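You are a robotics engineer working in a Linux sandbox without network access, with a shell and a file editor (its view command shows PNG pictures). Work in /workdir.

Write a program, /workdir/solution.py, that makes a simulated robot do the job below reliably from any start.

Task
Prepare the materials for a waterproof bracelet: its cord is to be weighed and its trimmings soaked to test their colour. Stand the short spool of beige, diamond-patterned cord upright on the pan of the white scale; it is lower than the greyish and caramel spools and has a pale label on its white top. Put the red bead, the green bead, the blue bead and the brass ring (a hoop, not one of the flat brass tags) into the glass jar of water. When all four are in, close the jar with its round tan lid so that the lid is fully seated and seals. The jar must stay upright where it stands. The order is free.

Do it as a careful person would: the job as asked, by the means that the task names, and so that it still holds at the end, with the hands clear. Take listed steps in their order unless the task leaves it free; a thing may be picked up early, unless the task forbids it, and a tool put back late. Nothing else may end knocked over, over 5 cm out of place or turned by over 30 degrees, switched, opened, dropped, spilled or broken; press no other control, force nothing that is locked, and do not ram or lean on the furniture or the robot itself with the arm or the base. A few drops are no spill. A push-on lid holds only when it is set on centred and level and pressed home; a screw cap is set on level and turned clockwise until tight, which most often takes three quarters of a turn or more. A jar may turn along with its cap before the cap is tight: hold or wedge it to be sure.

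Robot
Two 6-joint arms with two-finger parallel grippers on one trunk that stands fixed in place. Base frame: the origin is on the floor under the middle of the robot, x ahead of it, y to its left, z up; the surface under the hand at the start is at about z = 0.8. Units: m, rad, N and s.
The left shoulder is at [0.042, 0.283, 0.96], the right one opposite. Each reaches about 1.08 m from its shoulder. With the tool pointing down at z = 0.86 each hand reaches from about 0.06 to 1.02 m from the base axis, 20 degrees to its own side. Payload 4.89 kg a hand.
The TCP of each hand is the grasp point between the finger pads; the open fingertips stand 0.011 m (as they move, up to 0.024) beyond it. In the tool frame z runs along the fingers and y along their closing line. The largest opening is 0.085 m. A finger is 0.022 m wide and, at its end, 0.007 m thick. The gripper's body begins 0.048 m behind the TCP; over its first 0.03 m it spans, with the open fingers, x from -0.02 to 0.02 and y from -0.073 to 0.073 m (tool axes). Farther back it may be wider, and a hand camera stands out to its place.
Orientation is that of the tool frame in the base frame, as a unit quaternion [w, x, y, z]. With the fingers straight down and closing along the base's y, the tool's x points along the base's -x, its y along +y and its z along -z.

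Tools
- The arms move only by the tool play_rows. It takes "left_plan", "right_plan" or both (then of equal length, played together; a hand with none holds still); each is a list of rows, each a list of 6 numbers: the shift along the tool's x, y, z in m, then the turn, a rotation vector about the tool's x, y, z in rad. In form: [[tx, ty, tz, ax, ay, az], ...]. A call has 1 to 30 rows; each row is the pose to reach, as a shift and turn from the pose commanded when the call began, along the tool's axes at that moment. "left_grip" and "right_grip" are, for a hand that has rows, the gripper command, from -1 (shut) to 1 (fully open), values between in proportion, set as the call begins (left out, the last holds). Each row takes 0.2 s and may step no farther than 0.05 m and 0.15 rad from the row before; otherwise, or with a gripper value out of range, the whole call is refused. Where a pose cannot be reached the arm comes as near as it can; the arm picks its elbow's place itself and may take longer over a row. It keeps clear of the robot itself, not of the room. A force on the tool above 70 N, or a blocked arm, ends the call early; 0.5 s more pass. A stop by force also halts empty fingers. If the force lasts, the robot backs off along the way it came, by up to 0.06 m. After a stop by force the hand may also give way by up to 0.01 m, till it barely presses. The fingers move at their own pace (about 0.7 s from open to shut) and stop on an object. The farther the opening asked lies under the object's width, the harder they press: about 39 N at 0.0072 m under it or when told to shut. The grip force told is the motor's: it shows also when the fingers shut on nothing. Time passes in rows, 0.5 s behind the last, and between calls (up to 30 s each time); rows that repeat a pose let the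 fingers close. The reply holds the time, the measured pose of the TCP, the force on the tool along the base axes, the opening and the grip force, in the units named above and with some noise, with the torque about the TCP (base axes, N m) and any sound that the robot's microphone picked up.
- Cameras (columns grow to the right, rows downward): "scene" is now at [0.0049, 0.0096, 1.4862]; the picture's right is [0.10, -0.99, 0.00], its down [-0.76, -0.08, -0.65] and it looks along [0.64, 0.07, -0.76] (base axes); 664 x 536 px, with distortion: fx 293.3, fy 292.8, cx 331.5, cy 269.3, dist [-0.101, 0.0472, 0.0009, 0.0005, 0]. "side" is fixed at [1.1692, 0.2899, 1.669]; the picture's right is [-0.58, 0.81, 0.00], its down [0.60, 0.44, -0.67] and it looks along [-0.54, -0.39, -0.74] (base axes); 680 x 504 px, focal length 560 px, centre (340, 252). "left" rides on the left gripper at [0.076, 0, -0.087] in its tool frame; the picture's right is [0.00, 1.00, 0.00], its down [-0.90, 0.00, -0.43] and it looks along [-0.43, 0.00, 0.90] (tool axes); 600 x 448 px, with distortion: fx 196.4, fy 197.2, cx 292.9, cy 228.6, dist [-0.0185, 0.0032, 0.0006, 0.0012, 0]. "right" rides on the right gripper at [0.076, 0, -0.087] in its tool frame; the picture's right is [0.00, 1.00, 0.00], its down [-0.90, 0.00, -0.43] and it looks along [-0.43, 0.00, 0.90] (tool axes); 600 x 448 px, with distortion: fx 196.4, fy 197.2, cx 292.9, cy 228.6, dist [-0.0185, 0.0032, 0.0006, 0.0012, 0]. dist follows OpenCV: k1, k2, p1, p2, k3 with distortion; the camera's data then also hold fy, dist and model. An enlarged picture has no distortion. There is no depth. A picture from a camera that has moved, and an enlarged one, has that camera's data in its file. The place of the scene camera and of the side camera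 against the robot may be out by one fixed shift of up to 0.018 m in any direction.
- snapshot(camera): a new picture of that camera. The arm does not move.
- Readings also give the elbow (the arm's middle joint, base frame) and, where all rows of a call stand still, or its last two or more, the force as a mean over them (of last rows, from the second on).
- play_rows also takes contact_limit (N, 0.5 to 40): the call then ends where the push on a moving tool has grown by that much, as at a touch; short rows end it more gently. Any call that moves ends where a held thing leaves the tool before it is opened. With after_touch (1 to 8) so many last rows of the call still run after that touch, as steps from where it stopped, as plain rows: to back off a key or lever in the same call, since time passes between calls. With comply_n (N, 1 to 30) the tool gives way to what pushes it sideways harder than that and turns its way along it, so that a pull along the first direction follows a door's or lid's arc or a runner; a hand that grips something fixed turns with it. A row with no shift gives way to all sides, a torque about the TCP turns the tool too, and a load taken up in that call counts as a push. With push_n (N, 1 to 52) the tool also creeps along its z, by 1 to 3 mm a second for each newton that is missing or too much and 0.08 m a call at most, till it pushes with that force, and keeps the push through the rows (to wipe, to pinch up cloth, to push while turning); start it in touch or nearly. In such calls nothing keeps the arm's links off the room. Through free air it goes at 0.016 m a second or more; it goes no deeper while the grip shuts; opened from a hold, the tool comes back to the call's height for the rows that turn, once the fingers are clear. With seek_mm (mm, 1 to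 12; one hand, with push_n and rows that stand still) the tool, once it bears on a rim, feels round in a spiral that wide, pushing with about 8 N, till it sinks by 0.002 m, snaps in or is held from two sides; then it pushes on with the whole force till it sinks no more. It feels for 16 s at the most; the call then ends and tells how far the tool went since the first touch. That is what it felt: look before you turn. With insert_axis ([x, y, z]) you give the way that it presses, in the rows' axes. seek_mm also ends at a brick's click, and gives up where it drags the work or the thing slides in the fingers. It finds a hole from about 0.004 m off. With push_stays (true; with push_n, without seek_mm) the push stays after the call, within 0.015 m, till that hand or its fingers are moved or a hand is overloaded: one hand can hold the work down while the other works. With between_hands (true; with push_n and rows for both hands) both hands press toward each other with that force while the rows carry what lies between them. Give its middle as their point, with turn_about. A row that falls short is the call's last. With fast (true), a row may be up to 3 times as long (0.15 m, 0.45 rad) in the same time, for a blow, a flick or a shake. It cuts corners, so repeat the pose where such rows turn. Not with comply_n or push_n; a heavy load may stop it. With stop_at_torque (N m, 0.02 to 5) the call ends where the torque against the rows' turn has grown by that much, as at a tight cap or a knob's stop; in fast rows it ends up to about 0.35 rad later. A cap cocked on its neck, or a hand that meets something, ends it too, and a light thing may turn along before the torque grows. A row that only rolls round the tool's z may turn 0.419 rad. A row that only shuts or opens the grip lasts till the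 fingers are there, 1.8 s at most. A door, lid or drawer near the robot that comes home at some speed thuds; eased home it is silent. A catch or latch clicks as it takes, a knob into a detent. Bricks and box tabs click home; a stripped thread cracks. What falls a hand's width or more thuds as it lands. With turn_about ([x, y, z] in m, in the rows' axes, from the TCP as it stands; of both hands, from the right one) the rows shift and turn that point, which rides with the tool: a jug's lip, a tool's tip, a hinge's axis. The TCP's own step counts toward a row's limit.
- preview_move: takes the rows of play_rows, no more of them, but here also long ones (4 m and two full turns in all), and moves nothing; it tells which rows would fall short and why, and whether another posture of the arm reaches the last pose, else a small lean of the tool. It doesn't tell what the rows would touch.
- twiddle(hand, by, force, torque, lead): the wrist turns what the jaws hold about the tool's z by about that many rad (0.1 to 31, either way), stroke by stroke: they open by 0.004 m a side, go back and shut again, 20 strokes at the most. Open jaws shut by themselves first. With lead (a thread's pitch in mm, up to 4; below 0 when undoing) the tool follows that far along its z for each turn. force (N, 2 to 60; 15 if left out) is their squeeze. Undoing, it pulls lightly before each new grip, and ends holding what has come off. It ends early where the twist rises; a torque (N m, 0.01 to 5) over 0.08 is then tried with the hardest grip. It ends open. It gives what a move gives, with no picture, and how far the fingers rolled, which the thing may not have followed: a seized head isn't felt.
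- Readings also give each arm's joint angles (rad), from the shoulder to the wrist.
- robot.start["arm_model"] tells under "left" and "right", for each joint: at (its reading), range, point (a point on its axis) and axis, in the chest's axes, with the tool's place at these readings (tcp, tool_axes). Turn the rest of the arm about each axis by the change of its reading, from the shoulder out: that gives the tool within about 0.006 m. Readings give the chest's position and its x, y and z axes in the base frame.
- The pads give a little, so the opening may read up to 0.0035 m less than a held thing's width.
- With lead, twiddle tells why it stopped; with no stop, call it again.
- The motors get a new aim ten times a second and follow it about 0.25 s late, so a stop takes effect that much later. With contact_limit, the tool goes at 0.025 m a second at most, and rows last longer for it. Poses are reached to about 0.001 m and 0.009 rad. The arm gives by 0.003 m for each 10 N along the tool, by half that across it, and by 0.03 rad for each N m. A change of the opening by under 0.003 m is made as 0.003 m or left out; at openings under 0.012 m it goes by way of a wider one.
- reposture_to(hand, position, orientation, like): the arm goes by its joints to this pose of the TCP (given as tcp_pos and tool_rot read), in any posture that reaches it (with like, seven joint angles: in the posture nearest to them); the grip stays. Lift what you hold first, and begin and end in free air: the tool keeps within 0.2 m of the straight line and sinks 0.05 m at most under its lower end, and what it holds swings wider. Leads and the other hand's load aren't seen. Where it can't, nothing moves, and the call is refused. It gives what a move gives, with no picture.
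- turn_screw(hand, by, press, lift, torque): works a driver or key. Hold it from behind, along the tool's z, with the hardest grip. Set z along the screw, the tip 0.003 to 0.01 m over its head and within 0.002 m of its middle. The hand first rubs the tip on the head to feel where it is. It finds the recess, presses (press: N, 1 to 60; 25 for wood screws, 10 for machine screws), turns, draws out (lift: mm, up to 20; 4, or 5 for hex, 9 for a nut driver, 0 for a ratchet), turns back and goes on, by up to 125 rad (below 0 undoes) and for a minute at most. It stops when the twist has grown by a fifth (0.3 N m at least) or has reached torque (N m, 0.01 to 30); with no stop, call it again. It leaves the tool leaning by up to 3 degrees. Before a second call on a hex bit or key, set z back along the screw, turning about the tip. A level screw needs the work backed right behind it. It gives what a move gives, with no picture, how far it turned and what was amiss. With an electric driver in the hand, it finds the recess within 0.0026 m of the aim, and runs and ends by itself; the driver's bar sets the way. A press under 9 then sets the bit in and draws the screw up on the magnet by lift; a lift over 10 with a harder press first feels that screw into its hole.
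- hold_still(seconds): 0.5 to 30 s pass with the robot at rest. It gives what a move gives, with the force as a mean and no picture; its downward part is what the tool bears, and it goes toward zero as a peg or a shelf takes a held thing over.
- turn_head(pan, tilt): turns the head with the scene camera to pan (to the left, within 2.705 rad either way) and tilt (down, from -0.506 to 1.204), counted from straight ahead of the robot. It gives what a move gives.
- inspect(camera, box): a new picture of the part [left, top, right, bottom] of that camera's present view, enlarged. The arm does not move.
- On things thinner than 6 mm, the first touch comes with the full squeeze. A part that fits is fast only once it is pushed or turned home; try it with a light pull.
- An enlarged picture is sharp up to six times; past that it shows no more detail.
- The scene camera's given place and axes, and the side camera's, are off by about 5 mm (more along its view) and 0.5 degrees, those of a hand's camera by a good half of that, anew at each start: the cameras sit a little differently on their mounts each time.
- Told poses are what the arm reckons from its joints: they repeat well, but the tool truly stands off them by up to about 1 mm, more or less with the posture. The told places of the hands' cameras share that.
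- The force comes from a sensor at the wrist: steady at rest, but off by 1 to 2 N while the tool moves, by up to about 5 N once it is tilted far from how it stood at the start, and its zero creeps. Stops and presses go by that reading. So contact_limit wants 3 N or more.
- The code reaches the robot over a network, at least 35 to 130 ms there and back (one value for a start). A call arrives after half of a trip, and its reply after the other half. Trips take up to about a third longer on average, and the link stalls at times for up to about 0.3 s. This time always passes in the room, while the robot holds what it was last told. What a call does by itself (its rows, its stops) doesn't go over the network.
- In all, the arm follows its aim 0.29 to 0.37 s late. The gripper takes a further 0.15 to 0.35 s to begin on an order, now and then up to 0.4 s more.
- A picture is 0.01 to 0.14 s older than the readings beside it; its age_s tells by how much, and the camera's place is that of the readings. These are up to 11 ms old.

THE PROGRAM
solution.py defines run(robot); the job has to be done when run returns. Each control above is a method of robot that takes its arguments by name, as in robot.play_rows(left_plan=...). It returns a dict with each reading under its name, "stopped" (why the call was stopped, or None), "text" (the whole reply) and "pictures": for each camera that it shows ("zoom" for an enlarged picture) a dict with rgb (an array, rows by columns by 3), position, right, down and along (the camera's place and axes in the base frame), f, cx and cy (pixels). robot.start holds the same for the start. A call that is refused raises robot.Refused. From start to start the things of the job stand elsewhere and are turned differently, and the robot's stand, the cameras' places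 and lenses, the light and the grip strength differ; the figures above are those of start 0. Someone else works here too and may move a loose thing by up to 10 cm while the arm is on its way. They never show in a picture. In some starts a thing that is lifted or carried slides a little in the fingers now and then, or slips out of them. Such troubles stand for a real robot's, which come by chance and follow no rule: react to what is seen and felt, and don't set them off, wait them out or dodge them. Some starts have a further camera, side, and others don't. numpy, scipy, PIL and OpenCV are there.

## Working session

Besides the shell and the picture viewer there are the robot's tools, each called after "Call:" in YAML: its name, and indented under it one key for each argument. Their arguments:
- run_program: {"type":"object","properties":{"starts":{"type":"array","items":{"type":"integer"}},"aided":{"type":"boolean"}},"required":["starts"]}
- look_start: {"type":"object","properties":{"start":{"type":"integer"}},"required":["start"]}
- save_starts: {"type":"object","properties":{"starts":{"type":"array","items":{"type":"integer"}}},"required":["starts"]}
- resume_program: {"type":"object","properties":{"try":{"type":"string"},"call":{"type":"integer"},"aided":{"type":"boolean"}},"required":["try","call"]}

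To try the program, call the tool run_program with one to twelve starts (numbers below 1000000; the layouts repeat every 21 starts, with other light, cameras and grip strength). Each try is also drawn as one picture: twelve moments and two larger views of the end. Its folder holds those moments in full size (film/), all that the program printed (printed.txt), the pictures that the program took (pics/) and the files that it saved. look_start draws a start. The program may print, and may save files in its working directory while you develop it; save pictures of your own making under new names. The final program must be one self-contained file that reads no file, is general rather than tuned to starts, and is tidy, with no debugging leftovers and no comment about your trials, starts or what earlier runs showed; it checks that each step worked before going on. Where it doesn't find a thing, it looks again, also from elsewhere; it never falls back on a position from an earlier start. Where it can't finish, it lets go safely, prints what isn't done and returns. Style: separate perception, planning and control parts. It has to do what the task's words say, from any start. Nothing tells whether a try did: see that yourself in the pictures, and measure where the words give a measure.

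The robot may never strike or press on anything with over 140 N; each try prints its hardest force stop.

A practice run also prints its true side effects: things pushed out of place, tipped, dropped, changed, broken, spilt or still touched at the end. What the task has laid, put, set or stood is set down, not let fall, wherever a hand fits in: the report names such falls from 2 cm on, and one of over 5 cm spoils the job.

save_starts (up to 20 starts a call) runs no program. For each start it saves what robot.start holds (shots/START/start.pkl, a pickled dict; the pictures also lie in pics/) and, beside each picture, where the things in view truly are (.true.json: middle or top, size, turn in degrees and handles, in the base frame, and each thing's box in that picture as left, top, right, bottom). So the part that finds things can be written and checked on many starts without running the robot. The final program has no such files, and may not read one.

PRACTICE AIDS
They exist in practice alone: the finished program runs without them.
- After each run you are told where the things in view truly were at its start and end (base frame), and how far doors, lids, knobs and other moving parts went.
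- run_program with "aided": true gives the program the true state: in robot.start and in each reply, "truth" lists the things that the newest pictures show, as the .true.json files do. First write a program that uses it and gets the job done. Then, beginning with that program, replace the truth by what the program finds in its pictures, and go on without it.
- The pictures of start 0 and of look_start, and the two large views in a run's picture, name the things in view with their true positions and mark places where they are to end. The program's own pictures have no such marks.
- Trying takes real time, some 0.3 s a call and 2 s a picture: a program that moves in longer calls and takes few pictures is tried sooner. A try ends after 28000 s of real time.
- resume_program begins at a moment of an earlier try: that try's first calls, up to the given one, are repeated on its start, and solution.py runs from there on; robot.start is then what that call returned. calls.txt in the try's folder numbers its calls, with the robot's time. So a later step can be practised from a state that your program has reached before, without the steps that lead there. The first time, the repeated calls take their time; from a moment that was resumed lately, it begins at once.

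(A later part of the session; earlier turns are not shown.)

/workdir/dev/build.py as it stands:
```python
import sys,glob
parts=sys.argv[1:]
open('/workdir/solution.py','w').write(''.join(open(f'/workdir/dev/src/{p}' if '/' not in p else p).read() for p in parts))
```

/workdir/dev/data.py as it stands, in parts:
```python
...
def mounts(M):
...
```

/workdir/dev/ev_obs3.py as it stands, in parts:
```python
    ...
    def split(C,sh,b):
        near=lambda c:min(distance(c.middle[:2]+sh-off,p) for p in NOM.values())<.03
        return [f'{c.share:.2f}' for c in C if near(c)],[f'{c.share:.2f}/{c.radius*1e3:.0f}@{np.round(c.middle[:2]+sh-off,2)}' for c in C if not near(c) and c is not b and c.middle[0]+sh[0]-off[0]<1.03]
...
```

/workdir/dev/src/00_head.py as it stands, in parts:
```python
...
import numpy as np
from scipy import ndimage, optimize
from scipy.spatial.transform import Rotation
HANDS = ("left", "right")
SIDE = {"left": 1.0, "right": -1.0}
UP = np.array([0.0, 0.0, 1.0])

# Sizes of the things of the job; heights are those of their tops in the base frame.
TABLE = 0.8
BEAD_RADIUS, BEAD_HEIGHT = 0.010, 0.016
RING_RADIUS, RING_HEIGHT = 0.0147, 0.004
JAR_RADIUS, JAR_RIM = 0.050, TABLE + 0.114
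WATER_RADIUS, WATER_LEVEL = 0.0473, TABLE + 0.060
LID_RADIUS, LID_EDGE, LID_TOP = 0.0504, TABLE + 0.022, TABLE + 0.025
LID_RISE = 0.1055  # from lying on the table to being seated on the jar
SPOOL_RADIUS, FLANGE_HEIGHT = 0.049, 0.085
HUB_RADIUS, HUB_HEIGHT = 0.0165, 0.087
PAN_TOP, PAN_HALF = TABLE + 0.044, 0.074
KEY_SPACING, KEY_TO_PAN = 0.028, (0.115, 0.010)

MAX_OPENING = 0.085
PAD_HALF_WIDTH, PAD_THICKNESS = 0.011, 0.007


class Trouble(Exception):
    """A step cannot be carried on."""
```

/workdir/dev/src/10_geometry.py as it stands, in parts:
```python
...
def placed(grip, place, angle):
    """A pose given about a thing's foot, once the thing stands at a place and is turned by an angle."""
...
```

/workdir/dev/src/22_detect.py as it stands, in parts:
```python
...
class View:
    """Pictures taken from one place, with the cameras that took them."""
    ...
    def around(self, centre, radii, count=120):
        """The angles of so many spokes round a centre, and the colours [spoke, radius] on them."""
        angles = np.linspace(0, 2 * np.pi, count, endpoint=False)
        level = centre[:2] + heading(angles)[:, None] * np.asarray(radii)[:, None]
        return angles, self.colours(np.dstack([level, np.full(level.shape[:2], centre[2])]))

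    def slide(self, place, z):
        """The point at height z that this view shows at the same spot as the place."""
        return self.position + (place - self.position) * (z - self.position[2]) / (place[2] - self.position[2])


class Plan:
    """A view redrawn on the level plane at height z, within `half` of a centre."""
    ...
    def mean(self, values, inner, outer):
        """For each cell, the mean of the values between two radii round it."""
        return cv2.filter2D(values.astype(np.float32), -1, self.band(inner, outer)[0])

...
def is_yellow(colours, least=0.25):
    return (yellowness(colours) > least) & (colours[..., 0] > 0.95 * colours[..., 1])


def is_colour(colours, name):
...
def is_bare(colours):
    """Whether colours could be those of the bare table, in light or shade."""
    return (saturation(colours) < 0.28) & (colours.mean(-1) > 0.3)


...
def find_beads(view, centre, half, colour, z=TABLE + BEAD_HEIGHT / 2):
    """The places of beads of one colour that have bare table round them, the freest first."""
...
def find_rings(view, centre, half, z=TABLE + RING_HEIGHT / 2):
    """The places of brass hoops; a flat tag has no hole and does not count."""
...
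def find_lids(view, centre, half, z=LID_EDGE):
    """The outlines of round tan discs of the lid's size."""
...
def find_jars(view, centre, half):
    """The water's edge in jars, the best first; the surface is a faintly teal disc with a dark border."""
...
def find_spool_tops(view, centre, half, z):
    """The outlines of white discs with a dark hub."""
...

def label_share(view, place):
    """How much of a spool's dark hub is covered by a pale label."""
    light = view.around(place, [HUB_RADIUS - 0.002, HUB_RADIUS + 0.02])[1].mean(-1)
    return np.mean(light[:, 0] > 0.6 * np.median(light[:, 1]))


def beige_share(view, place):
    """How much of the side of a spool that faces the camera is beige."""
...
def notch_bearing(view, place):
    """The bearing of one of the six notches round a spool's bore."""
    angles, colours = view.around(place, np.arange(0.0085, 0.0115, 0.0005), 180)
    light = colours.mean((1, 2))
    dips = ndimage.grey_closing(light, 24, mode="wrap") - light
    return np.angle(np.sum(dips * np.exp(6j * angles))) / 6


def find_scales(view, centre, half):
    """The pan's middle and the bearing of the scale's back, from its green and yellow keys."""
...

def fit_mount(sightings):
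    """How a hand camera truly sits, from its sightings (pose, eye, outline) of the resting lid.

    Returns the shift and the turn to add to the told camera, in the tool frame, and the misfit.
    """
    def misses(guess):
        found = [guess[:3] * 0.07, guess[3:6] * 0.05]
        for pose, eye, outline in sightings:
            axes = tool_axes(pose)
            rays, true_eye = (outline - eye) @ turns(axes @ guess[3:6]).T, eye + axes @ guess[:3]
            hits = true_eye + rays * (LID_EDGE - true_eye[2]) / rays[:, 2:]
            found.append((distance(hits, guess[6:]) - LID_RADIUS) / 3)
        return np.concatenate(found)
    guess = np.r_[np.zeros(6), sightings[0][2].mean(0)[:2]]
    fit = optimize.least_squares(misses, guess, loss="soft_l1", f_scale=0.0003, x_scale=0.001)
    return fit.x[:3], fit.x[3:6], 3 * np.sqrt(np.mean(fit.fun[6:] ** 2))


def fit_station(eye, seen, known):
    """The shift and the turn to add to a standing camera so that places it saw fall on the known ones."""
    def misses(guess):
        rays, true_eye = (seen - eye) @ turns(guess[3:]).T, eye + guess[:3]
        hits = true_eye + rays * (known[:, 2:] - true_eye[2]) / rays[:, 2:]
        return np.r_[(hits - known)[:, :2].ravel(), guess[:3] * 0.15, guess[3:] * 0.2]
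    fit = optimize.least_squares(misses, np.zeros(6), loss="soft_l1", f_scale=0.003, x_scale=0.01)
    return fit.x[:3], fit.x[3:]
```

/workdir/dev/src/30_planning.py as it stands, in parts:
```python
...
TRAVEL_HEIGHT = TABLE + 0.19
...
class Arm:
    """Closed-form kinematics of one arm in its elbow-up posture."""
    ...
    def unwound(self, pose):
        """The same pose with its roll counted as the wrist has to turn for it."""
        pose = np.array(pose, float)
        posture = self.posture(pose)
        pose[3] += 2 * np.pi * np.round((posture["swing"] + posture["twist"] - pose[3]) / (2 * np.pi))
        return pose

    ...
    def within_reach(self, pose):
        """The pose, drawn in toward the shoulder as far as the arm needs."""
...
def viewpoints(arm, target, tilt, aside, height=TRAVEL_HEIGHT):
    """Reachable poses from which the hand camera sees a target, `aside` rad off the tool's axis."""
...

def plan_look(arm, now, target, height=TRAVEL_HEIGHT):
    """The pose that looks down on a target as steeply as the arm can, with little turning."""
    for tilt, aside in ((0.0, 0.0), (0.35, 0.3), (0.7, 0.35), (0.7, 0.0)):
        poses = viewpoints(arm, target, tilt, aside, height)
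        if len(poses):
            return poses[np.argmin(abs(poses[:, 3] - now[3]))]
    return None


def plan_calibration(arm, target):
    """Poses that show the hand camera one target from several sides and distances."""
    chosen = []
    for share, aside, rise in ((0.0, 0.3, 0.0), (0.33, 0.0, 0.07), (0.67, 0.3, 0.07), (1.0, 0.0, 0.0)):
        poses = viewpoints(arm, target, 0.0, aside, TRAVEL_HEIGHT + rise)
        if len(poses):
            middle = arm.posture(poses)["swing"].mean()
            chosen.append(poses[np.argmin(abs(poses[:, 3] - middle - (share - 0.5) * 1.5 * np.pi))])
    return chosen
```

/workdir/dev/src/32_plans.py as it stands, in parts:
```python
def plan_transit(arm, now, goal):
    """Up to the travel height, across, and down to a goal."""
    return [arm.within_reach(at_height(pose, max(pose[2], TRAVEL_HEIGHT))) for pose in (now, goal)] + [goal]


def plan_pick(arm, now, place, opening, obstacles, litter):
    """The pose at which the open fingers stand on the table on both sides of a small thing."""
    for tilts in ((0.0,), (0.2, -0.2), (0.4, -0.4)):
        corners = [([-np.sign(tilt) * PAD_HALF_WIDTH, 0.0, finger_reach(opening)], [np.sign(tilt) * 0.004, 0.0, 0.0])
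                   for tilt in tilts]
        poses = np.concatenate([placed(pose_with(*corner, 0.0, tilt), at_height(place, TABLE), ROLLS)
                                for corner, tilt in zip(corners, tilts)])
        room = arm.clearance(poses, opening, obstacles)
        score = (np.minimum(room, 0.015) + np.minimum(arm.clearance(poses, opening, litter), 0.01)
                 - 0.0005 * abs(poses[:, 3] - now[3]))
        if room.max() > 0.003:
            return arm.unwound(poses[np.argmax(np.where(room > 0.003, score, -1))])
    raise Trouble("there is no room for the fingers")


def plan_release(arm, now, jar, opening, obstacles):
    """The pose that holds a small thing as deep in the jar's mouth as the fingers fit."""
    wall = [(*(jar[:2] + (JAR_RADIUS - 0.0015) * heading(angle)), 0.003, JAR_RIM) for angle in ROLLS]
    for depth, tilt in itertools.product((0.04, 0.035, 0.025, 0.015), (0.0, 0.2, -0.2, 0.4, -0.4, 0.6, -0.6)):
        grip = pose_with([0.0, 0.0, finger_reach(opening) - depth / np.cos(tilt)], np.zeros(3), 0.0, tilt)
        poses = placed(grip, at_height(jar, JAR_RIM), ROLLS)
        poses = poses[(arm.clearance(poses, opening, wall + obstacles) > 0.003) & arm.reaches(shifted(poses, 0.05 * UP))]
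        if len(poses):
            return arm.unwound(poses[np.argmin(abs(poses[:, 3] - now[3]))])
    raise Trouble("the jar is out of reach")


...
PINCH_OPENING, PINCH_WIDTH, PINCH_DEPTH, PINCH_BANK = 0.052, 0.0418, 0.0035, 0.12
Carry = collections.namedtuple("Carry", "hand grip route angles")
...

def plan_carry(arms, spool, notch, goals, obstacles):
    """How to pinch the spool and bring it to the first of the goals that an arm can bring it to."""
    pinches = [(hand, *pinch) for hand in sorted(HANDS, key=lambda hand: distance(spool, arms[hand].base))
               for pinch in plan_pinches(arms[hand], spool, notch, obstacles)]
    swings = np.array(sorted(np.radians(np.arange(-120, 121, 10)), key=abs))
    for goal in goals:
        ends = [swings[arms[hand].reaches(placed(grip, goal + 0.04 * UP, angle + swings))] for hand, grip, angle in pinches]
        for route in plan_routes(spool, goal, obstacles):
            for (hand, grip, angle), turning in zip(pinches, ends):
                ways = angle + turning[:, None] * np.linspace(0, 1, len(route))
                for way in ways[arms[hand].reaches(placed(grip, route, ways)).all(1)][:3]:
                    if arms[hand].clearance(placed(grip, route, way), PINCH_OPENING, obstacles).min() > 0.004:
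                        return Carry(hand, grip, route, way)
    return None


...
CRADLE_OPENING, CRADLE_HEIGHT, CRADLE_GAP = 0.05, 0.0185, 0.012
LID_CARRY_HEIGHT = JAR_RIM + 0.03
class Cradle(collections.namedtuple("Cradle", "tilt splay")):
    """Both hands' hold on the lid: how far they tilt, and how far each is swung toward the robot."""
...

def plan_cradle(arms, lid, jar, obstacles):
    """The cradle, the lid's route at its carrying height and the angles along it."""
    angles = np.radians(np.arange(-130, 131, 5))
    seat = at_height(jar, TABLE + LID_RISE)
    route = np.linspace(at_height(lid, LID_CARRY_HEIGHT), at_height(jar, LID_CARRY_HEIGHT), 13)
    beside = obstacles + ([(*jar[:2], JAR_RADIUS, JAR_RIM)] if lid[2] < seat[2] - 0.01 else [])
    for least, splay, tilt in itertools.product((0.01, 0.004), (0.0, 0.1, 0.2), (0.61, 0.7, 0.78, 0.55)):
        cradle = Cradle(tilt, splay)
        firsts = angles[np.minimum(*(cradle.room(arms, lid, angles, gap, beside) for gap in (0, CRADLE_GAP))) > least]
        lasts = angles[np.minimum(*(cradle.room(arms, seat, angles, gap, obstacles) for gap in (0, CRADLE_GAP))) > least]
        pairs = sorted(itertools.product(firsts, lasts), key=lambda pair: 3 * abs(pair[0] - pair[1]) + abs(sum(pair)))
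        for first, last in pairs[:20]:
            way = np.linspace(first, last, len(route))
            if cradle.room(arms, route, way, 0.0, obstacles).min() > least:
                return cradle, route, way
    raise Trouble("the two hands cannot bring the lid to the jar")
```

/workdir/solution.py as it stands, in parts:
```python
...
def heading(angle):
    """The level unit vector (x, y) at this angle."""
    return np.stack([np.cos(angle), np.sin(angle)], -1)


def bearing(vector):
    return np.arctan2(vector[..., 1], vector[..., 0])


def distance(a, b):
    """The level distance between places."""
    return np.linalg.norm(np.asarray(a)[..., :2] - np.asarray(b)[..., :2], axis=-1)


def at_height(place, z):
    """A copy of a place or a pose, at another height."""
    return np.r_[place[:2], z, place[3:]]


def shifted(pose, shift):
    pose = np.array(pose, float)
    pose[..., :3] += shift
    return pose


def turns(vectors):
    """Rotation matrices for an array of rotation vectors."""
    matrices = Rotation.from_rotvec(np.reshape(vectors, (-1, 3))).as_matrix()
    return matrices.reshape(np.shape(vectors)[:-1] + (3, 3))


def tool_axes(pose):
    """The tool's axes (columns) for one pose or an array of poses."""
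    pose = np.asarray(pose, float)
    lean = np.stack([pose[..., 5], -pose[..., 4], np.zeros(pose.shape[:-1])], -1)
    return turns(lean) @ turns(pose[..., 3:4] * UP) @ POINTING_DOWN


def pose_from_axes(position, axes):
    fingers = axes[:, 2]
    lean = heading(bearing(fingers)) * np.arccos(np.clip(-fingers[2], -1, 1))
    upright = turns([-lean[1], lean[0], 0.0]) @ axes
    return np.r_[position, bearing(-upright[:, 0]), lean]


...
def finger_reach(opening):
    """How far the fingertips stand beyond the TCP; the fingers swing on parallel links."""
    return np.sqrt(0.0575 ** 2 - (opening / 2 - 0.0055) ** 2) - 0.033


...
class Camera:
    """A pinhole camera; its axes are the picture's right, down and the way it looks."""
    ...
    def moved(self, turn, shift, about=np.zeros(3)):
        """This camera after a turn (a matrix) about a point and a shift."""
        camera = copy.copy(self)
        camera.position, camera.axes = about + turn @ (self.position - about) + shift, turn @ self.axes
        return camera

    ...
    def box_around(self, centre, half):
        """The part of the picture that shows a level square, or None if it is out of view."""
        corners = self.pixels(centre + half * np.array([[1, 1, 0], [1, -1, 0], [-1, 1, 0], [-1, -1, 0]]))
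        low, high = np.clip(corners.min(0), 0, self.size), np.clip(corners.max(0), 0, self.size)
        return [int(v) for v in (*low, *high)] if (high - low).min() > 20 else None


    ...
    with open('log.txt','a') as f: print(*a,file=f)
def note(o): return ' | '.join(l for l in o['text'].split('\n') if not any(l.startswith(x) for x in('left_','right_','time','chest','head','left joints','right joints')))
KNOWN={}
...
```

```bash
cd /workdir/dev; python3 - <<'E'
p='src/22_detect.py'; s=open(p).read()
s=s[:s.index('\n\ndef fit_station')]
s=s.replace('''def label_share(view, place):''','''def has_bare_bore(view, place):
    """Whether a white disc is dark in its very middle."""
    light = view.around(place, [0.0, 0.004, 0.008, 0.034], 24)[1].mean(-1)
    return np.mean(light[:, :3] < 0.55 * np.median(light[:, 3])) > 0.5


def label_share(view, place):''')
open(p,'w').write(s)

p='src/00_head.py'; s=open(p).read()
s=s.replace("from scipy import ndimage, optimize","from scipy import interpolate, ndimage, optimize")
s=s.replace('''# Sizes of the things''','''SPOOL, SCALE, JAR, LID, RING = "beige spool", "scale", "jar", "lid", "brass ring"
BEADS = ("red bead", "green bead", "blue bead")

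# Sizes of the things''')
s=s.replace('''KEY_SPACING, KEY_TO_PAN = 0.028, (0.115, 0.010)
''','''KEY_SPACING, KEY_TO_PAN = 0.028, (0.115, 0.010)
TALL_SPOOL_TOP = TABLE + 0.113
RADIUS = {SPOOL: SPOOL_RADIUS, SCALE: 0.125, JAR: JAR_RADIUS, LID: LID_RADIUS, RING: RING_RADIUS,
          **dict.fromkeys(BEADS, BEAD_RADIUS)}
''')
s=s.replace("PAN_TOP, PAN_HALF = TABLE + 0.044, 0.074","PAN_TOP, PAN_HALF = TABLE + 0.044, 0.074")
open(p,'w').write(s)

p='src/30_planning.py'; s=open(p).read()
a=s.index('def plan_look'); b=s.index('def plan_calibration')
s=s[:a]+'''def plan_look(arm, now, foot, slanted=False):
    """The pose that looks down on a thing as steeply as the arm can, or a little aslant."""
    views = ((0.0, 0.0), (0.35, 0.3), (0.7, 0.35), (0.7, 0.0), (0.9, 0.0))
    for tilt, aside in views[2:] + views[:2] if slanted else views:
        poses = viewpoints(arm, foot + (FLANGE_HEIGHT if slanted else 0.03) * UP, tilt, aside,
                           TRAVEL_HEIGHT + foot[2] - TABLE)
        if len(poses):
            return poses[np.argmin(abs(poses[:, 3] - now[3]))]
    return None


'''+s[b:]
open(p,'w').write(s)
E
cat > src/24_recognise.py <<'E'


# A sighting tells where a thing's foot is and, for the spool and the scale, how it is turned.
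Sighting = collections.namedtuple("Sighting", "foot bearing", defaults=[0.0])


def sight_spool(view, centre, half):
    """Low spools with a label, on the table or on the pan, the most beige first."""
    tops = [top.middle for floor in (TABLE, PAN_TOP) for top in find_spool_tops(view, centre, half, floor + FLANGE_HEIGHT)
            if abs(top.radius - SPOOL_RADIUS) < 0.0035 and label_share(view, top.middle) > 0.3]
    return [Sighting(top - FLANGE_HEIGHT * UP, notch_bearing(view, top + (HUB_HEIGHT - FLANGE_HEIGHT) * UP))
            for top in sorted(tops, key=lambda top: -beige_share(view, top))]


def sight_lid(view, centre, half):
    """Lids on the table or on the jar."""
    return [Sighting(at_height(lid.middle, floor)) for floor in (TABLE, TABLE + LID_RISE)
            for lid in find_lids(view, centre, half, floor + LID_EDGE - TABLE)
            if abs(lid.radius - LID_RADIUS) < 0.004]


def sight(name, view, centre, half):
    """The sightings of one thing of the job within `half` of a centre, the likeliest first."""
    if name == SPOOL:
        return sight_spool(view, centre, half)
    if name == LID:
        return sight_lid(view, centre, half)
    if name == SCALE:
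        return [Sighting(*scale) for scale in find_scales(view, centre, half)]
    if name == JAR:
        places = [jar.middle for jar in find_jars(view, centre, half)]
    else:
        places = find_rings(view, centre, half) if name == RING else find_beads(view, centre, half, name.split()[0])
    return [Sighting(at_height(place, TABLE)) for place in places]


def shows_in_jar(name, view, jar):
    """Whether a bead floats in the jar, or the ring lies on its bottom."""
    plan = Plan(view, jar, WATER_RADIUS, TABLE + 0.007 if name == RING else WATER_LEVEL, 0.0005)
    coloured = is_yellow(plan.colours, 0.15) if name == RING else is_colour(plan.colours, name.split()[0])
    return np.sum(coloured & (distance(plan.points, jar) < WATER_RADIUS)) * plan.cell ** 2 > 100e-6


def litter_round(view, foot, radius):
    """Whatever lies on the table near a small thing, as thin obstacles."""
    plan = Plan(view, foot, 0.036, TABLE + 0.005, 0.003)
    lying = ~is_bare(plan.colours) & (distance(plan.points, foot) > radius + 0.005)
    return [(x, y, 0.001, TABLE + BEAD_HEIGHT) for x, y, _ in plan.points[lying]]


def tall_spools(view, centre, half):
    """The tops of the spools other than the beige one."""
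    beige = [view.slide(spool.foot + FLANGE_HEIGHT * UP, TALL_SPOOL_TOP) for spool in sight_spool(view, centre, half)[:1]]
    return [top for top in find_spool_tops(view, centre, half, TALL_SPOOL_TOP)
            if has_bare_bore(view, top.middle) and all(distance(top.middle, other) > 0.03 for other in beige)]


def spool_obstacles(far, near):
    """Obstacles for spools that were seen roughly from afar and, some of them, closely by a hand."""
    offsets = [close.middle - rough.middle for close, rough in itertools.product(near, far)
               if distance(close.middle, rough.middle) < 0.055]
    shift, doubt = (np.median(offsets, axis=0), 0.008) if offsets else (0.0, 0.03)
    tops = [(top.middle, top.radius) for top in near]
    tops += [(top.middle + shift, top.radius + doubt) for top in far
             if all(distance(top.middle + shift, close.middle) > 0.04 for close in near)]
    return [(*middle[:2], max(radius, SPOOL_RADIUS), TALL_SPOOL_TOP + 0.006) for middle, radius in tops]


def scale_obstacles(scale):
    """Cylinders that cover the scale's case."""
    return [(*(scale.foot[:2] + back * heading(scale.bearing) + aside * heading(scale.bearing + np.pi / 2)),
             0.058, PAN_TOP + 0.002) for back in (-0.108, -0.033, 0.042) for aside in (-0.043, 0.043)]


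WORK_AREA = np.array([0.7, 0.0, TABLE + 0.03]), np.array([0.45, 0.6])


class Eyes:
    """Takes enlarged pictures and makes views of them."""

    def __init__(self, robot, start_poses):
        self.robot, self.start_poses = robot, start_poses
        self.cameras = {name: Camera(picture) for name, picture in robot.start["pictures"].items()}
        self.mounts = {hand: (np.zeros(3), np.zeros(3)) for hand in HANDS}

    def picture(self, name, camera, centre, half):
        box = camera.box_around(centre, half)
        if box is None:
            return self.robot.snapshot(camera=name)["pictures"][name]
        return self.robot.inspect(camera=name, box=box)["pictures"]["zoom"]

    def overview(self):
        """The work area from the head, in four tiles."""
        centre, half = WORK_AREA[0], np.r_[WORK_AREA[1], 0.0] / 2
        pictures = [self.picture("scene", self.cameras["scene"], centre + half * (x, y, 0), half + (0.02, 0.02, 0))
                    for x in (-1, 1) for y in (-1, 1)]
        return View(pictures, [Camera(picture) for picture in pictures])

    def from_hand(self, hand, pose, centre, half):
        """A level square as the camera of a hand at this pose sees it."""
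        start, axes = self.start_poses[hand], tool_axes(pose)
        expected = self.cameras[hand].moved(axes @ tool_axes(start).T, pose[:3] - start[:3], start[:3])
        picture = self.picture(hand, expected, centre, half)
        shift, turn = self.mounts[hand]
        camera = Camera(picture)
        return View([picture], [camera.moved(turns(axes @ turn), axes @ shift, camera.position)])
E
cat > src/40_control.py <<'E'


# ------------------------------------------------------------------------------------------------
# Control
# ------------------------------------------------------------------------------------------------

ROW_TURN, ROWS_PER_CALL = 0.13, 21
BRISK, GENTLE, CREEPING = 0.04, 0.015, 0.003  # the length of a row
PARKED = {hand: np.array([0.48, SIDE[hand] * 0.58, 1.17, 0.0, 0.0, 0.0]) for hand in HANDS}


def ramp(rows):
    """Shares of the way for a move worth so many full rows, with a gentle start and end."""
    for count in itertools.count(1):
        order = np.arange(1, count + 1)
        steps = np.minimum(1.0, np.minimum(order, order[::-1]) / 3)
        if steps.sum() >= rows:
            return np.cumsum(steps) / steps.sum()


def paced(corners, step):
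    """Evenly paced poses [row, hand] along straight legs through corners [corner, hand]."""
    change = np.diff(corners, axis=0)
    turn = abs(change[..., 3]) + np.linalg.norm(change[..., 4:], axis=-1)
    rows = np.maximum(np.linalg.norm(change[..., :3], axis=-1) / step, turn / min(ROW_TURN, 5 * step)).max(1)
    total = np.r_[0.0, np.cumsum(rows + 1e-6)]
    return interpolate.interp1d(total / total[-1], corners, axis=0)(np.minimum(ramp(total[-1]), 1.0))


def rows_from(start, poses):
    """The poses as shifts and turns in the tool frame of the start pose."""
    axes = tool_axes(start)
    turn = Rotation.from_matrix(axes.T @ tool_axes(poses)).as_rotvec()
    return np.hstack([(poses[:, :3] - start[:3]) @ axes, turn]).round(6).tolist()


class Body:
    """Moves the arms and keeps the newest readings."""

    def __init__(self, robot):
        self.robot, self.reading = robot, robot.start
        self.arms = {hand: Arm(hand, robot.start) for hand in HANDS}
        self.aim = {hand: self.pose(hand) for hand in HANDS}

    def call(self, control, **arguments):
        try:
            self.reading = getattr(self.robot, control)(**arguments)
        except self.robot.Refused as refusal:
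            raise Trouble(f"the robot refused a move: {refusal}") from refusal
        return self.reading["stopped"]

    def pose(self, hand):
        axes = Rotation.from_quat(np.roll(self.reading[hand + "_tool_rot"], -1)).as_matrix()
        return self.arms[hand].unwound(pose_from_axes(self.reading[hand + "_tcp_pos"], axes))

    def force(self, hand):
        return np.array(self.reading[hand + "_force"])

    def opening(self, hand):
        return self.reading[hand + "_grip_width"]

    def follow(self, starts, ways, step, rounded=False, **options):
        """Plays each hand's way, slowing at its corners unless `rounded`; returns why it stopped, or None."""
        hands = list(ways)
        corners = np.array([[starts[hand]] + [self.arms[hand].unwound(pose) for pose in np.atleast_2d(ways[hand])]
                            for hand in hands]).swapaxes(0, 1)
        legs = [corners] if rounded else [corners[i:i + 2] for i in range(len(corners) - 1)]
        path = np.concatenate([corners[:1]] + [paced(leg, step) for leg in legs])
        for first in range(0, len(path) - 1, ROWS_PER_CALL):
            part = path[first:first + ROWS_PER_CALL + 1]
            plans = {hand + "_plan": rows_from(part[0, i], part[1:, i]) for i, hand in enumerate(hands)}
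            if self.call("play_rows", **plans, **options):
                self.aim.update({hand: self.pose(hand) for hand in hands})
                return self.reading["stopped"]
        self.aim.update(zip(hands, path[-1]))
        return None

    def move(self, ways, step=BRISK):
        """Moves hands through free air, from where they are measured to be."""
        stopped = self.follow({hand: self.pose(hand) for hand in ways}, ways, step)
        if stopped:
            raise Trouble(stopped)

    def steer(self, ways, step=GENTLE, **options):
        """Moves hands on from their last aims, so that a push is kept; returns why it stopped, or None."""
        return self.follow(self.aim, ways, step, **options)

    def feel(self, ways, limit=3, step=CREEPING):
        """Moves slowly and stops at a touch; returns whether it stopped."""
        return bool(self.steer(ways, step, contact_limit=limit))

    def settle(self, poses):
        """Moves to poses near by and takes out what is left of the error."""
        for _ in range(2):
            errors = np.array([self.pose(hand) - self.arms[hand].unwound(pose) for hand, pose in poses.items()])
            if abs(errors[:, :3]).max() > 0.0004 or abs(errors[:, 3:]).max() > 0.006:
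                self.move(poses, GENTLE)

    def is_at(self, hand, pose):
        return abs(self.pose(hand) - self.arms[hand].unwound(pose)).max() < 0.008

    def travel(self, goals):
        """Brings hands to poses by way of the travel height, after parking a hand that has no goal."""
        for poses in ({hand: PARKED[hand] for hand in HANDS if hand not in goals}, goals):
            ways = {hand: plan_transit(self.arms[hand], self.pose(hand), pose)
                    for hand, pose in poses.items() if not self.is_at(hand, pose)}
            if ways:
                self.move(ways)

    def grip(self, opening, *hands):
        """Drives the fingers of these hands to an opening."""
        command = float(np.clip(2 * opening / MAX_OPENING - 1, -1, 1))
        self.call("play_rows", **{hand + "_plan": [[0.0] * 6] * 5 for hand in hands},
                  **{hand + "_grip": command for hand in hands})

    def press(self, hand, force):
        """Pushes along the fingers with a force, starting in touch."""
        self.call("play_rows", **{hand + "_plan": [[0.0] * 6] * 15}, push_n=force)
        self.aim[hand] = self.pose(hand)

    def rest(self):
        self.call("hold_still", seconds=0.5)
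E
cat > src/50_scout.py <<'E'


# ------------------------------------------------------------------------------------------------
# The job
# ------------------------------------------------------------------------------------------------

SEARCH_SPOTS = [np.array([x, y, TABLE]) for x in (0.45, 0.65, 0.85) for y in (-0.4, -0.2, 0.0, 0.2, 0.4)]
WIDE, CLOSE = 0.12, 0.03  # how far beyond a thing's own size a look reaches


class Scout:
    """Carries the hand cameras to where they see things, and remembers what they saw."""

    def __init__(self, body):
        self.body, self.eyes = body, Eyes(body.robot, dict(body.aim))
        self.seen, self.rough_spools, self.spools = {}, [], []

    def nearest_hand(self, place):
        return min(HANDS, key=lambda hand: distance(place, self.body.arms[hand].base))

    def obstacles(self, *without):
        """The things that stand in the way, as last seen."""
        cylinders = self.spools + (scale_obstacles(self.seen[SCALE]) if SCALE in self.seen else [])
        for name, height in ((JAR, JAR_RIM - TABLE), (LID, LID_TOP - TABLE), (SPOOL, HUB_HEIGHT)):
            if name in self.seen and name not in without:
                x, y, z = self.seen[name].foot
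                cylinders.append((x, y, RADIUS[name], z + height))
        return cylinders

    def view(self, hand, foot, half, height=0.02):
        return self.eyes.from_hand(hand, self.body.pose(hand), foot + height * UP, half)

    def look(self, foot, slanted=False):
        """Brings a hand camera over a place; returns the hand, or None if the place is out of reach."""
        hand = self.nearest_hand(foot)
        pose = plan_look(self.body.arms[hand], self.body.pose(hand), foot, slanted)
        if pose is None:
            return None
        self.body.travel({hand: pose})
        return hand

    def spot(self, name, hand, foot, margin):
        """Takes a picture from where a hand is; returns it and the thing's sighting nearest to a place."""
        half = RADIUS[name] + margin
        view = self.view(hand, foot, half, {SPOOL: FLANGE_HEIGHT, JAR: WATER_LEVEL - TABLE}.get(name, 0.005))
        sightings = sight(name, view, foot, half)
        if name in BEADS:
            sightings = [bead for bead in sightings
                         if all(distance(bead.foot, (x, y)) > radius for x, y, radius, _ in self.obstacles(LID))]
        return view, min(sightings, key=lambda sighting: distance(sighting.foot, foot), default=None)

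    def overview(self):
        self.body.travel({})
        return self.eyes.overview()

    def candidates(self, name, overview):
        """What could be a thing in an overview, as far as it is within reach."""
        return [sighting for sighting in sight(name, overview, *WORK_AREA)
                if min(distance(sighting.foot, arm.base) for arm in self.body.arms.values()) < (0.93 if name in BEADS else 1.06)]

    def survey(self):
        """Notes roughly where everything is."""
        overview = self.overview()
        for name in RADIUS:
            self.seen.update((name, sighting) for sighting in self.candidates(name, overview)[:1])
        self.rough_spools = tall_spools(overview, *WORK_AREA)
        self.spools = spool_obstacles(self.rough_spools, [])

    def guesses(self, name):
        """Where to look for a thing: where it was last seen, where the head sees it, then all over."""
        if name in self.seen:
            yield self.seen[name].foot
        yield from (sighting.foot for sighting in self.candidates(name, self.overview())[:3])
        yield from SEARCH_SPOTS

    def find(self, name):
        """Looks for a thing until a close look shows it; returns that view."""
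        for foot in self.guesses(name):
            for margin in (WIDE, CLOSE):
                hand = self.look(foot, slanted=name == SPOOL)
                view, sighting = self.spot(name, hand, foot, margin) if hand else (None, None)
                if sighting is None:
                    break
                foot = sighting.foot
            else:
                self.seen[name] = sighting
                return view
        self.seen.pop(name, None)
        raise Trouble(f"the {name} is nowhere to be seen")

    def confirm(self, name, hand):
        """Makes sure from where a hand is that a thing has stayed in its place; returns that place."""
        foot = self.seen[name].foot
        sighting = self.spot(name, hand, foot, CLOSE)[1]
        if sighting is None or distance(sighting.foot, foot) > 0.005:
            raise Trouble(f"the {name} is no longer where it was")
        return sighting.foot

    def calibrate(self, hand):
        """Finds how a hand's camera sits on its mount by looking at the lid from several sides."""
        self.eyes.mounts[hand] = np.zeros(3), np.zeros(3)
        foot, sightings = self.seen[LID].foot, []
        for pose in plan_calibration(self.body.arms[hand], at_height(foot, LID_TOP)):
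            self.body.travel({hand: pose})
            view = self.view(hand, foot, 0.075)
            for lid in find_lids(view, foot, 0.075)[:1]:
                near_side = ((lid.edge - lid.middle) * (view.position - lid.edge))[:, :2].sum(1) < -0.0002
                sightings.append((self.body.pose(hand), view.position, lid.edge[near_side]))
        if len(sightings) >= 2:
            shift, turn, misfit = fit_mount(sightings)
            if misfit < 0.0008:
                self.eyes.mounts[hand] = shift, turn
                return
        raise Trouble(f"the {hand} camera's looks at the lid do not agree")

    def map_spools(self):
        """Measures from high above where the spools round the beige one stand."""
        foot = self.seen[SPOOL].foot
        hand = self.look(foot + 0.1 * UP)
        near = tall_spools(self.view(hand, foot, 0.3, FLANGE_HEIGHT), foot, 0.3) if hand else []
        self.spools = [spool for spool in spool_obstacles(self.rough_spools, near) if distance(spool[:2], foot) > 0.07]

    def sees_in_jar(self, name):
        view = self.find(JAR)
        return shows_in_jar(name, view, self.seen[JAR].foot)
E
cat > src/52_job.py <<'E'


ATTEMPTS = 5
TRIMMINGS = (RING, *BEADS)


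class Job:
    """The steps of the job, each with its check."""

    def __init__(self, robot):
        self.body = Body(robot)
        self.scout = Scout(self.body)

    def foot(self, name):
        return self.scout.seen[name].foot

    def achieve(self, goal, act, check=lambda: True):
        """Tries a step until its check holds; returns whether it does."""
        for _ in range(ATTEMPTS):
            try:
                act()
                if check():
                    return True
                print(f"{goal}: not so yet")
            except Trouble as trouble:
                print(f"{goal}: {trouble}")
        return False

    def calibrate(self, hand):
        self.scout.find(LID)
        self.scout.calibrate(hand)

    def prepare(self):
        """Calibrates the hand cameras and measures what stands in the way."""
        self.scout.survey()
        for hand in reversed(HANDS):
            self.achieve(f"{hand} camera calibrated", lambda: self.calibrate(hand))
        for name in (SCALE, JAR, SPOOL):
            try:
                self.scout.find(name)
            except Trouble as trouble:
                print(trouble)
        if SPOOL in self.scout.seen:
            self.scout.map_spools()

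    # The spool

    def pinch_spool(self, hand, pinch):
        """Pinches the spool and lifts it a little."""
        body = self.body
        body.travel({hand: body.arms[hand].within_reach(at_height(pinch, TRAVEL_HEIGHT))})
        body.grip(PINCH_OPENING, hand)
        body.move({hand: shifted(pinch, 0.02 * UP - 0.08 * tool_axes(pinch)[:, 2])})
        self.scout.confirm(SPOOL, hand)
        body.move({hand: shifted(pinch, 0.02 * UP)})
        body.settle({hand: shifted(pinch, 0.012 * UP)})
        if body.feel({hand: pinch}):
            raise Trouble("the finger missed the spool's bore")
        body.settle({hand: pinch})
        body.grip(PINCH_WIDTH - 0.012, hand)
        if not -0.002 < body.opening(hand) - PINCH_WIDTH < 0.0009:
            body.grip(PINCH_OPENING, hand)
            raise Trouble("the pinch does not sit on the spool")

    def weigh_spool(self):
        body, scout = self.body, self.scout
        if SCALE not in scout.seen:
            scout.find(SCALE)
        scout.find(SPOOL)
        pan, spool = self.foot(SCALE), scout.seen[SPOOL]
        goals = [pan] + [pan + np.r_[0.015 * heading(bearing(arm.base - pan)), 0.0] for arm in body.arms.values()]
        hand, grip, route, angles = plan_carry(body.arms, *spool, goals, scout.obstacles(SPOOL))
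        pinch, way = placed(grip, spool.foot, angles[0]), placed(grip, route, angles)
        self.pinch_spool(hand, pinch)
        try:
            self.bear(hand, way[:1], PINCH_WIDTH, step=0.006)
            self.bear(hand, way, PINCH_WIDTH, rounded=True)
            scout.seen[SPOOL] = Sighting(at_height(route[-1], PAN_TOP))
            body.feel({hand: at_height(way[-1], pinch[2] - spool.foot[2] + PAN_TOP - 0.002)})
        finally:
            body.grip(PINCH_OPENING, hand)
            body.move({hand: shifted(body.pose(hand), 0.03 * UP)}, GENTLE)

    def bear(self, hand, way, width, **options):
        """Carries a held thing along a way and makes sure that it is still held."""
        stopped = self.body.steer({hand: way}, **options)
        if stopped or abs(self.body.opening(hand) - width) > 0.004:
            raise Trouble(stopped or "the thing slipped out of the fingers")

    def spool_is_on_pan(self):
        self.scout.find(SPOOL)
        return self.foot(SPOOL)[2] == PAN_TOP and distance(self.foot(SPOOL), self.foot(SCALE)) < PAN_HALF - SPOOL_RADIUS

    # The trimmings

    def pick(self, name):
        """Takes a bead or the ring off the table; returns the hand that holds it."""
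        body, scout = self.body, self.scout
        view, width = scout.find(name), 2 * RADIUS[name]
        foot, opening = self.foot(name), width + 0.013
        hand = scout.nearest_hand(foot)
        stand = plan_pick(body.arms[hand], body.pose(hand), foot, opening, scout.obstacles(),
                          litter_round(view, foot, RADIUS[name]))
        body.grip(opening, hand)
        body.travel({hand: shifted(stand, 0.06 * UP)})
        stand = shifted(stand, scout.confirm(name, hand) - foot)
        body.settle({hand: shifted(stand, 0.025 * UP)})
        body.feel({hand: shifted(stand, 0.006 * UP)}, step=0.005) or body.feel({hand: shifted(stand, -0.005 * UP)})
        if body.pose(hand)[2] > stand[2] + 0.002:
            raise Trouble("the fingers came down on something")
        above = finger_reach(width) - finger_reach(opening) + (0.0 if name == RING else 0.0012)
        body.move({hand: shifted(body.pose(hand), above * UP)}, GENTLE)
        body.grip(width - 0.009, hand)
        if abs(body.opening(hand) - width) > 0.004:
            body.grip(opening, hand)
            raise Trouble("the fingers did not close on it")
        return hand

    def release_in_jar(self, hand, width):
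        body, scout = self.body, self.scout
        opening = width + 0.006
        release = plan_release(body.arms[hand], body.pose(hand), self.foot(JAR), opening, scout.obstacles(JAR))
        self.bear(hand, plan_transit(body.arms[hand], body.pose(hand), at_height(release, JAR_RIM + 0.055)), width, step=BRISK)
        scout.confirm(JAR, hand)
        body.settle({hand: at_height(release, JAR_RIM + 0.035)})
        if body.feel({hand: release}, 4, 0.005):
            raise Trouble("the hand met the jar")
        body.grip(opening, hand)
        body.move({hand: at_height(release, JAR_RIM + 0.055)})

    def soak(self, name):
        body, width = self.body, 2 * RADIUS[name]
        if JAR not in self.scout.seen:
            self.scout.find(JAR)
        hand = self.pick(name)
        taken = body.pose(hand)
        try:
            self.release_in_jar(hand, width)
        except Trouble:
            if abs(body.opening(hand) - width) < 0.004:
                body.travel({hand: shifted(taken, 0.02 * UP)})
                body.feel({hand: taken})
            body.grip(width + 0.006, hand)
            self.scout.find(JAR)
            raise

    # The lid

    def cradle_lid(self, cradle, lid, angle):
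        """Squeezes the lid between the two hands; returns the gap at which they hold it."""
        body = self.body
        body.travel({})
        body.grip(CRADLE_OPENING, *HANDS)
        body.travel(cradle.poses(at_height(lid, TRAVEL_HEIGHT), angle, 0.05))
        body.move(cradle.poses(lid + 0.11 * UP, angle, CRADLE_GAP))
        body.move(cradle.poses(lid + 0.06 * UP, angle, CRADLE_GAP))
        self.scout.confirm(LID, self.scout.nearest_hand(lid))
        body.settle(cradle.poses(lid + 0.03 * UP, angle, CRADLE_GAP))
        if body.feel(cradle.poses(lid, angle, CRADLE_GAP), 4, 0.005):
            raise Trouble("a hand came down on something")
        body.settle(cradle.poses(lid, angle, 0.004))
        body.rest()
        free = {hand: body.force(hand) for hand in HANDS}
        for gap in np.arange(-0.003, -0.0095, -0.001):
            body.steer(cradle.poses(lid, angle, gap), CREEPING)
            if min(np.linalg.norm((body.force(hand) - free[hand])[:2]) for hand in HANDS) > 9:
                return gap, free
        raise Trouble("the lid is not between the hands")

    def carry_lid(self, goal):
        """Carries the lid from where it lies to a place on the table or to its seat on the jar."""
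        body, lid = self.body, self.foot(LID)
        cradle, route, angles = plan_cradle(body.arms, lid, goal, self.foot(JAR), self.scout.obstacles(LID, JAR))
        try:
            gap, free = self.cradle_lid(cradle, lid, angles[0])
            for place, angle, step in ((lid + 0.01 * UP, angles[0], 0.004), (route[0], angles[0], GENTLE), (route, angles, GENTLE),
                                       (goal + 0.016 * UP, angles[-1], GENTLE)):
                stopped = body.steer(cradle.poses(place, angle, gap), step, rounded=True)
                if stopped or max(np.linalg.norm((body.force(hand) - free[hand])[:2]) for hand in HANDS) < 4:
                    raise Trouble(stopped or "the lid slipped out of the hands")
            self.scout.seen[LID] = Sighting(goal)
            body.feel(cradle.poses(goal - 0.004 * UP, angles[-1], gap), 5)
        finally:
            apart = {hand: shifted(body.aim[hand], np.r_[-0.015 * heading(bearing(body.aim[hand][4:])), 0.0]) for hand in HANDS}
            if body.steer(apart, 0.005):
                body.move(apart, 0.005)
            body.move({hand: at_height(apart[hand], TRAVEL_HEIGHT) for hand in HANDS})
            body.travel({})

    def close_jar(self):
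        scout = self.scout
        scout.find(LID)
        if self.foot(LID)[2] > TABLE:
            self.carry_lid(self.lid_rest)
            scout.find(LID)
        self.lid_rest = self.foot(LID)
        scout.find(JAR)
        self.carry_lid(at_height(self.foot(JAR), TABLE + LID_RISE))

    def lid_is_home(self):
        """Presses the lid down with the fingertips and feels whether it lies at its seated height."""
        body, scout = self.body, self.scout
        scout.find(LID)
        if self.foot(LID)[2] == TABLE or distance(self.foot(LID), self.foot(JAR)) > 0.004:
            return False
        hand = scout.nearest_hand(self.foot(JAR))
        top = at_height(self.foot(JAR), LID_TOP + LID_RISE)
        touch = plan_pick(body.arms[hand], body.pose(hand), top, CRADLE_OPENING, [], [])
        touch[2] += top[2] - TABLE
        body.travel({hand: shifted(touch, 0.02 * UP)})
        body.settle({hand: shifted(touch, 0.02 * UP)})
        body.feel({hand: shifted(touch, -0.004 * UP)})
        body.press(hand, 30)
        body.settle({hand: shifted(body.pose(hand), 0.008 * UP)})
        touched = body.feel({hand: shifted(touch, -0.004 * UP)})
        height = body.pose(hand)[2] - touch[2]
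        body.move({hand: shifted(touch, 0.03 * UP)}, GENTLE)
        return touched and height < 0.0015

    def do(self):
        """Does all steps; returns the goals that were not reached."""
        self.prepare()
        done = {"spool on the scale": self.achieve("spool on the scale", self.weigh_spool, self.spool_is_on_pan)}
        for name in TRIMMINGS:
            goal = f"{name} in the jar"
            done[goal] = self.achieve(goal, lambda: self.soak(name), lambda: self.scout.sees_in_jar(name))
        soaking = all(done[f"{name} in the jar"] for name in TRIMMINGS)
        done["jar closed"] = soaking and self.achieve("jar closed", self.close_jar, self.lid_is_home)
        self.body.travel({})
        return [goal for goal, reached in done.items() if not reached]


def run(robot):
    undone = Job(robot).do()
    print("Not done: " + ", ".join(undone) if undone else "All done.")
E
python3 - <<'E'
p='/workdir/dev/src/32_plans.py'; s=open(p).read()
s=s.replace('''                        return Carry(hand, grip, route, way)
    return None
''','''                        return Carry(hand, grip, route, way)
    raise Trouble("no arm can bring the spool to the pan")
''')
a=s.index('def plan_cradle')
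s=s[:a]+'''def plan_cradle(arms, lid, goal, jar, obstacles):
    """The cradle, the lid's route to a goal at its carrying height, and the angles along that route."""
    angles = np.radians(np.arange(-130, 131, 5))
    route = np.linspace(at_height(lid, LID_CARRY_HEIGHT), at_height(goal, LID_CARRY_HEIGHT), 13)

    def room(cradle, foot):
        beside = obstacles + ([(*jar[:2], JAR_RADIUS, JAR_RIM)] if foot[2] == TABLE else [])
        return np.minimum(*(cradle.room(arms, foot, angles, gap, beside) for gap in (0.0, CRADLE_GAP)))
    cradles = [Cradle(tilt, splay) for splay in (0.0, 0.1, 0.2) for tilt in (0.61, 0.7, 0.78, 0.55)]
    rooms = [(room(cradle, lid), room(cradle, goal)) for cradle in cradles]
    for least in (0.01, 0.004):
        for cradle, (at_lid, at_goal) in zip(cradles, rooms):
            pairs = itertools.product(angles[at_lid > least], angles[at_goal > least])
            for first, last in sorted(pairs, key=lambda pair: 3 * abs(pair[0] - pair[1]) + abs(sum(pair)))[:20]:
                way = np.linspace(first, last, len(route))
                if cradle.room(arms, route, way, 0.0, obstacles).min() > least:
                    return cradle, route, way
    raise Trouble("the two hands cannot carry the lid")
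'''
open(p,'w').write(s)
E
cat > trace.py <<'E'


# ---- development tracing
import time as _time, traceback as _tb
def log(*a):
    with open('log.txt','a') as f: print(*a,file=f)
def _note(o): return ' | '.join(l for l in o['text'].split('\n') if l and not any(l.startswith(x) for x in('left_','right_','time','chest','head','left joints','right joints')))
def _fmt(v):
    if isinstance(v,np.ndarray): return str(v.round(4).tolist()) if v.size<8 else f'<{v.shape}>'
    if isinstance(v,dict): return '{'+', '.join(f'{k}:{_fmt(x)}' for k,x in v.items())+'}'
    if isinstance(v,(tuple,list)): return '('+', '.join(_fmt(x) for x in v[:8])+')'
    if isinstance(v,float): return f'{v:.4f}'
    return v if isinstance(v,str) else str(v) if v is None or isinstance(v,(int,bool,np.bool_)) else type(v).__name__
_N=[0]
def _wrap(owner,name,pre=False):
    f=getattr(owner,name) if owner else globals()[name]
    def g(*a,**k):
        args=', '.join(_fmt(x) for x in a[1 if owner else 0:] if not isinstance(x,(Arm,list)) and not (isinstance(x,dict) and isinstance(next(iter(x.values()),0),Arm)))
        if pre: log(f'>> {name}({args})')
        try: r=f(*a,**k)
        except Trouble as e: log(f'!! {name}: {e}'); raise
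        log(f'   {name}({args}) -> {_fmt(r)}'); return r
    setattr(owner,name,g) if owner else globals().__setitem__(name,g)
for _n in('weigh_spool','soak','close_jar','lid_is_home','spool_is_on_pan','cradle_lid','carry_lid'): _wrap(Job,_n,True)
for _n in('spot','sees_in_jar'): _wrap(Scout,_n)
for _n in('fit_mount','plan_pick','plan_release','plan_carry','plan_cradle','spool_obstacles'): _wrap(None,_n)
_call=Body.call
def _c(self,control,**k):
    r=_call(self,control,**k); _N[0]+=1; o=self.reading
    hs=[h for h in HANDS if h+'_plan' in k] or HANDS
    log(f"      #{_N[0]} t={o['time']:.1f} {control[:4]} "+' '.join(f'{a}={v:.2f}' for a,v in k.items() if not a.endswith('plan'))+' '+' '.join(f"{h[0]}{len(k.get(h+'_plan',[]))}:{_fmt(self.pose(h))} F{o[h+'_force']} w{o[h+'_grip_width']}" for h in hs).replace(', ',',')+' '+_note(o)[:150])
    return r
Body.call=_c
_pic=Eyes.picture
def _p(self,name,*a):
    _N[0]+=1; log(f'      #{_N[0]} picture {name}'); return _pic(self,name,*a)
Eyes.picture=_p
_run=run
def run(robot):
    try: _run(robot)
    except Exception: log(_tb.format_exc()); raise
E
cat > mk.sh <<'E'
#!/bin/bash
cd /workdir/dev; python3 build.py $(cd src; ls [0-9]*.py) "$@" && python3 -c "
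import ast,sys; ast.parse(open('/workdir/solution.py').read()); exec(open('/workdir/solution.py').read())" && wc -l /workdir/solution.py
E
chmod +x mk.sh; ./mk.sh /workdir/dev/trace.py; python3 -m pyflakes /workdir/solution.py 2>&1 | head
```

```text
1330 /workdir/solution.py
python3.13: No module named pyflakes
```

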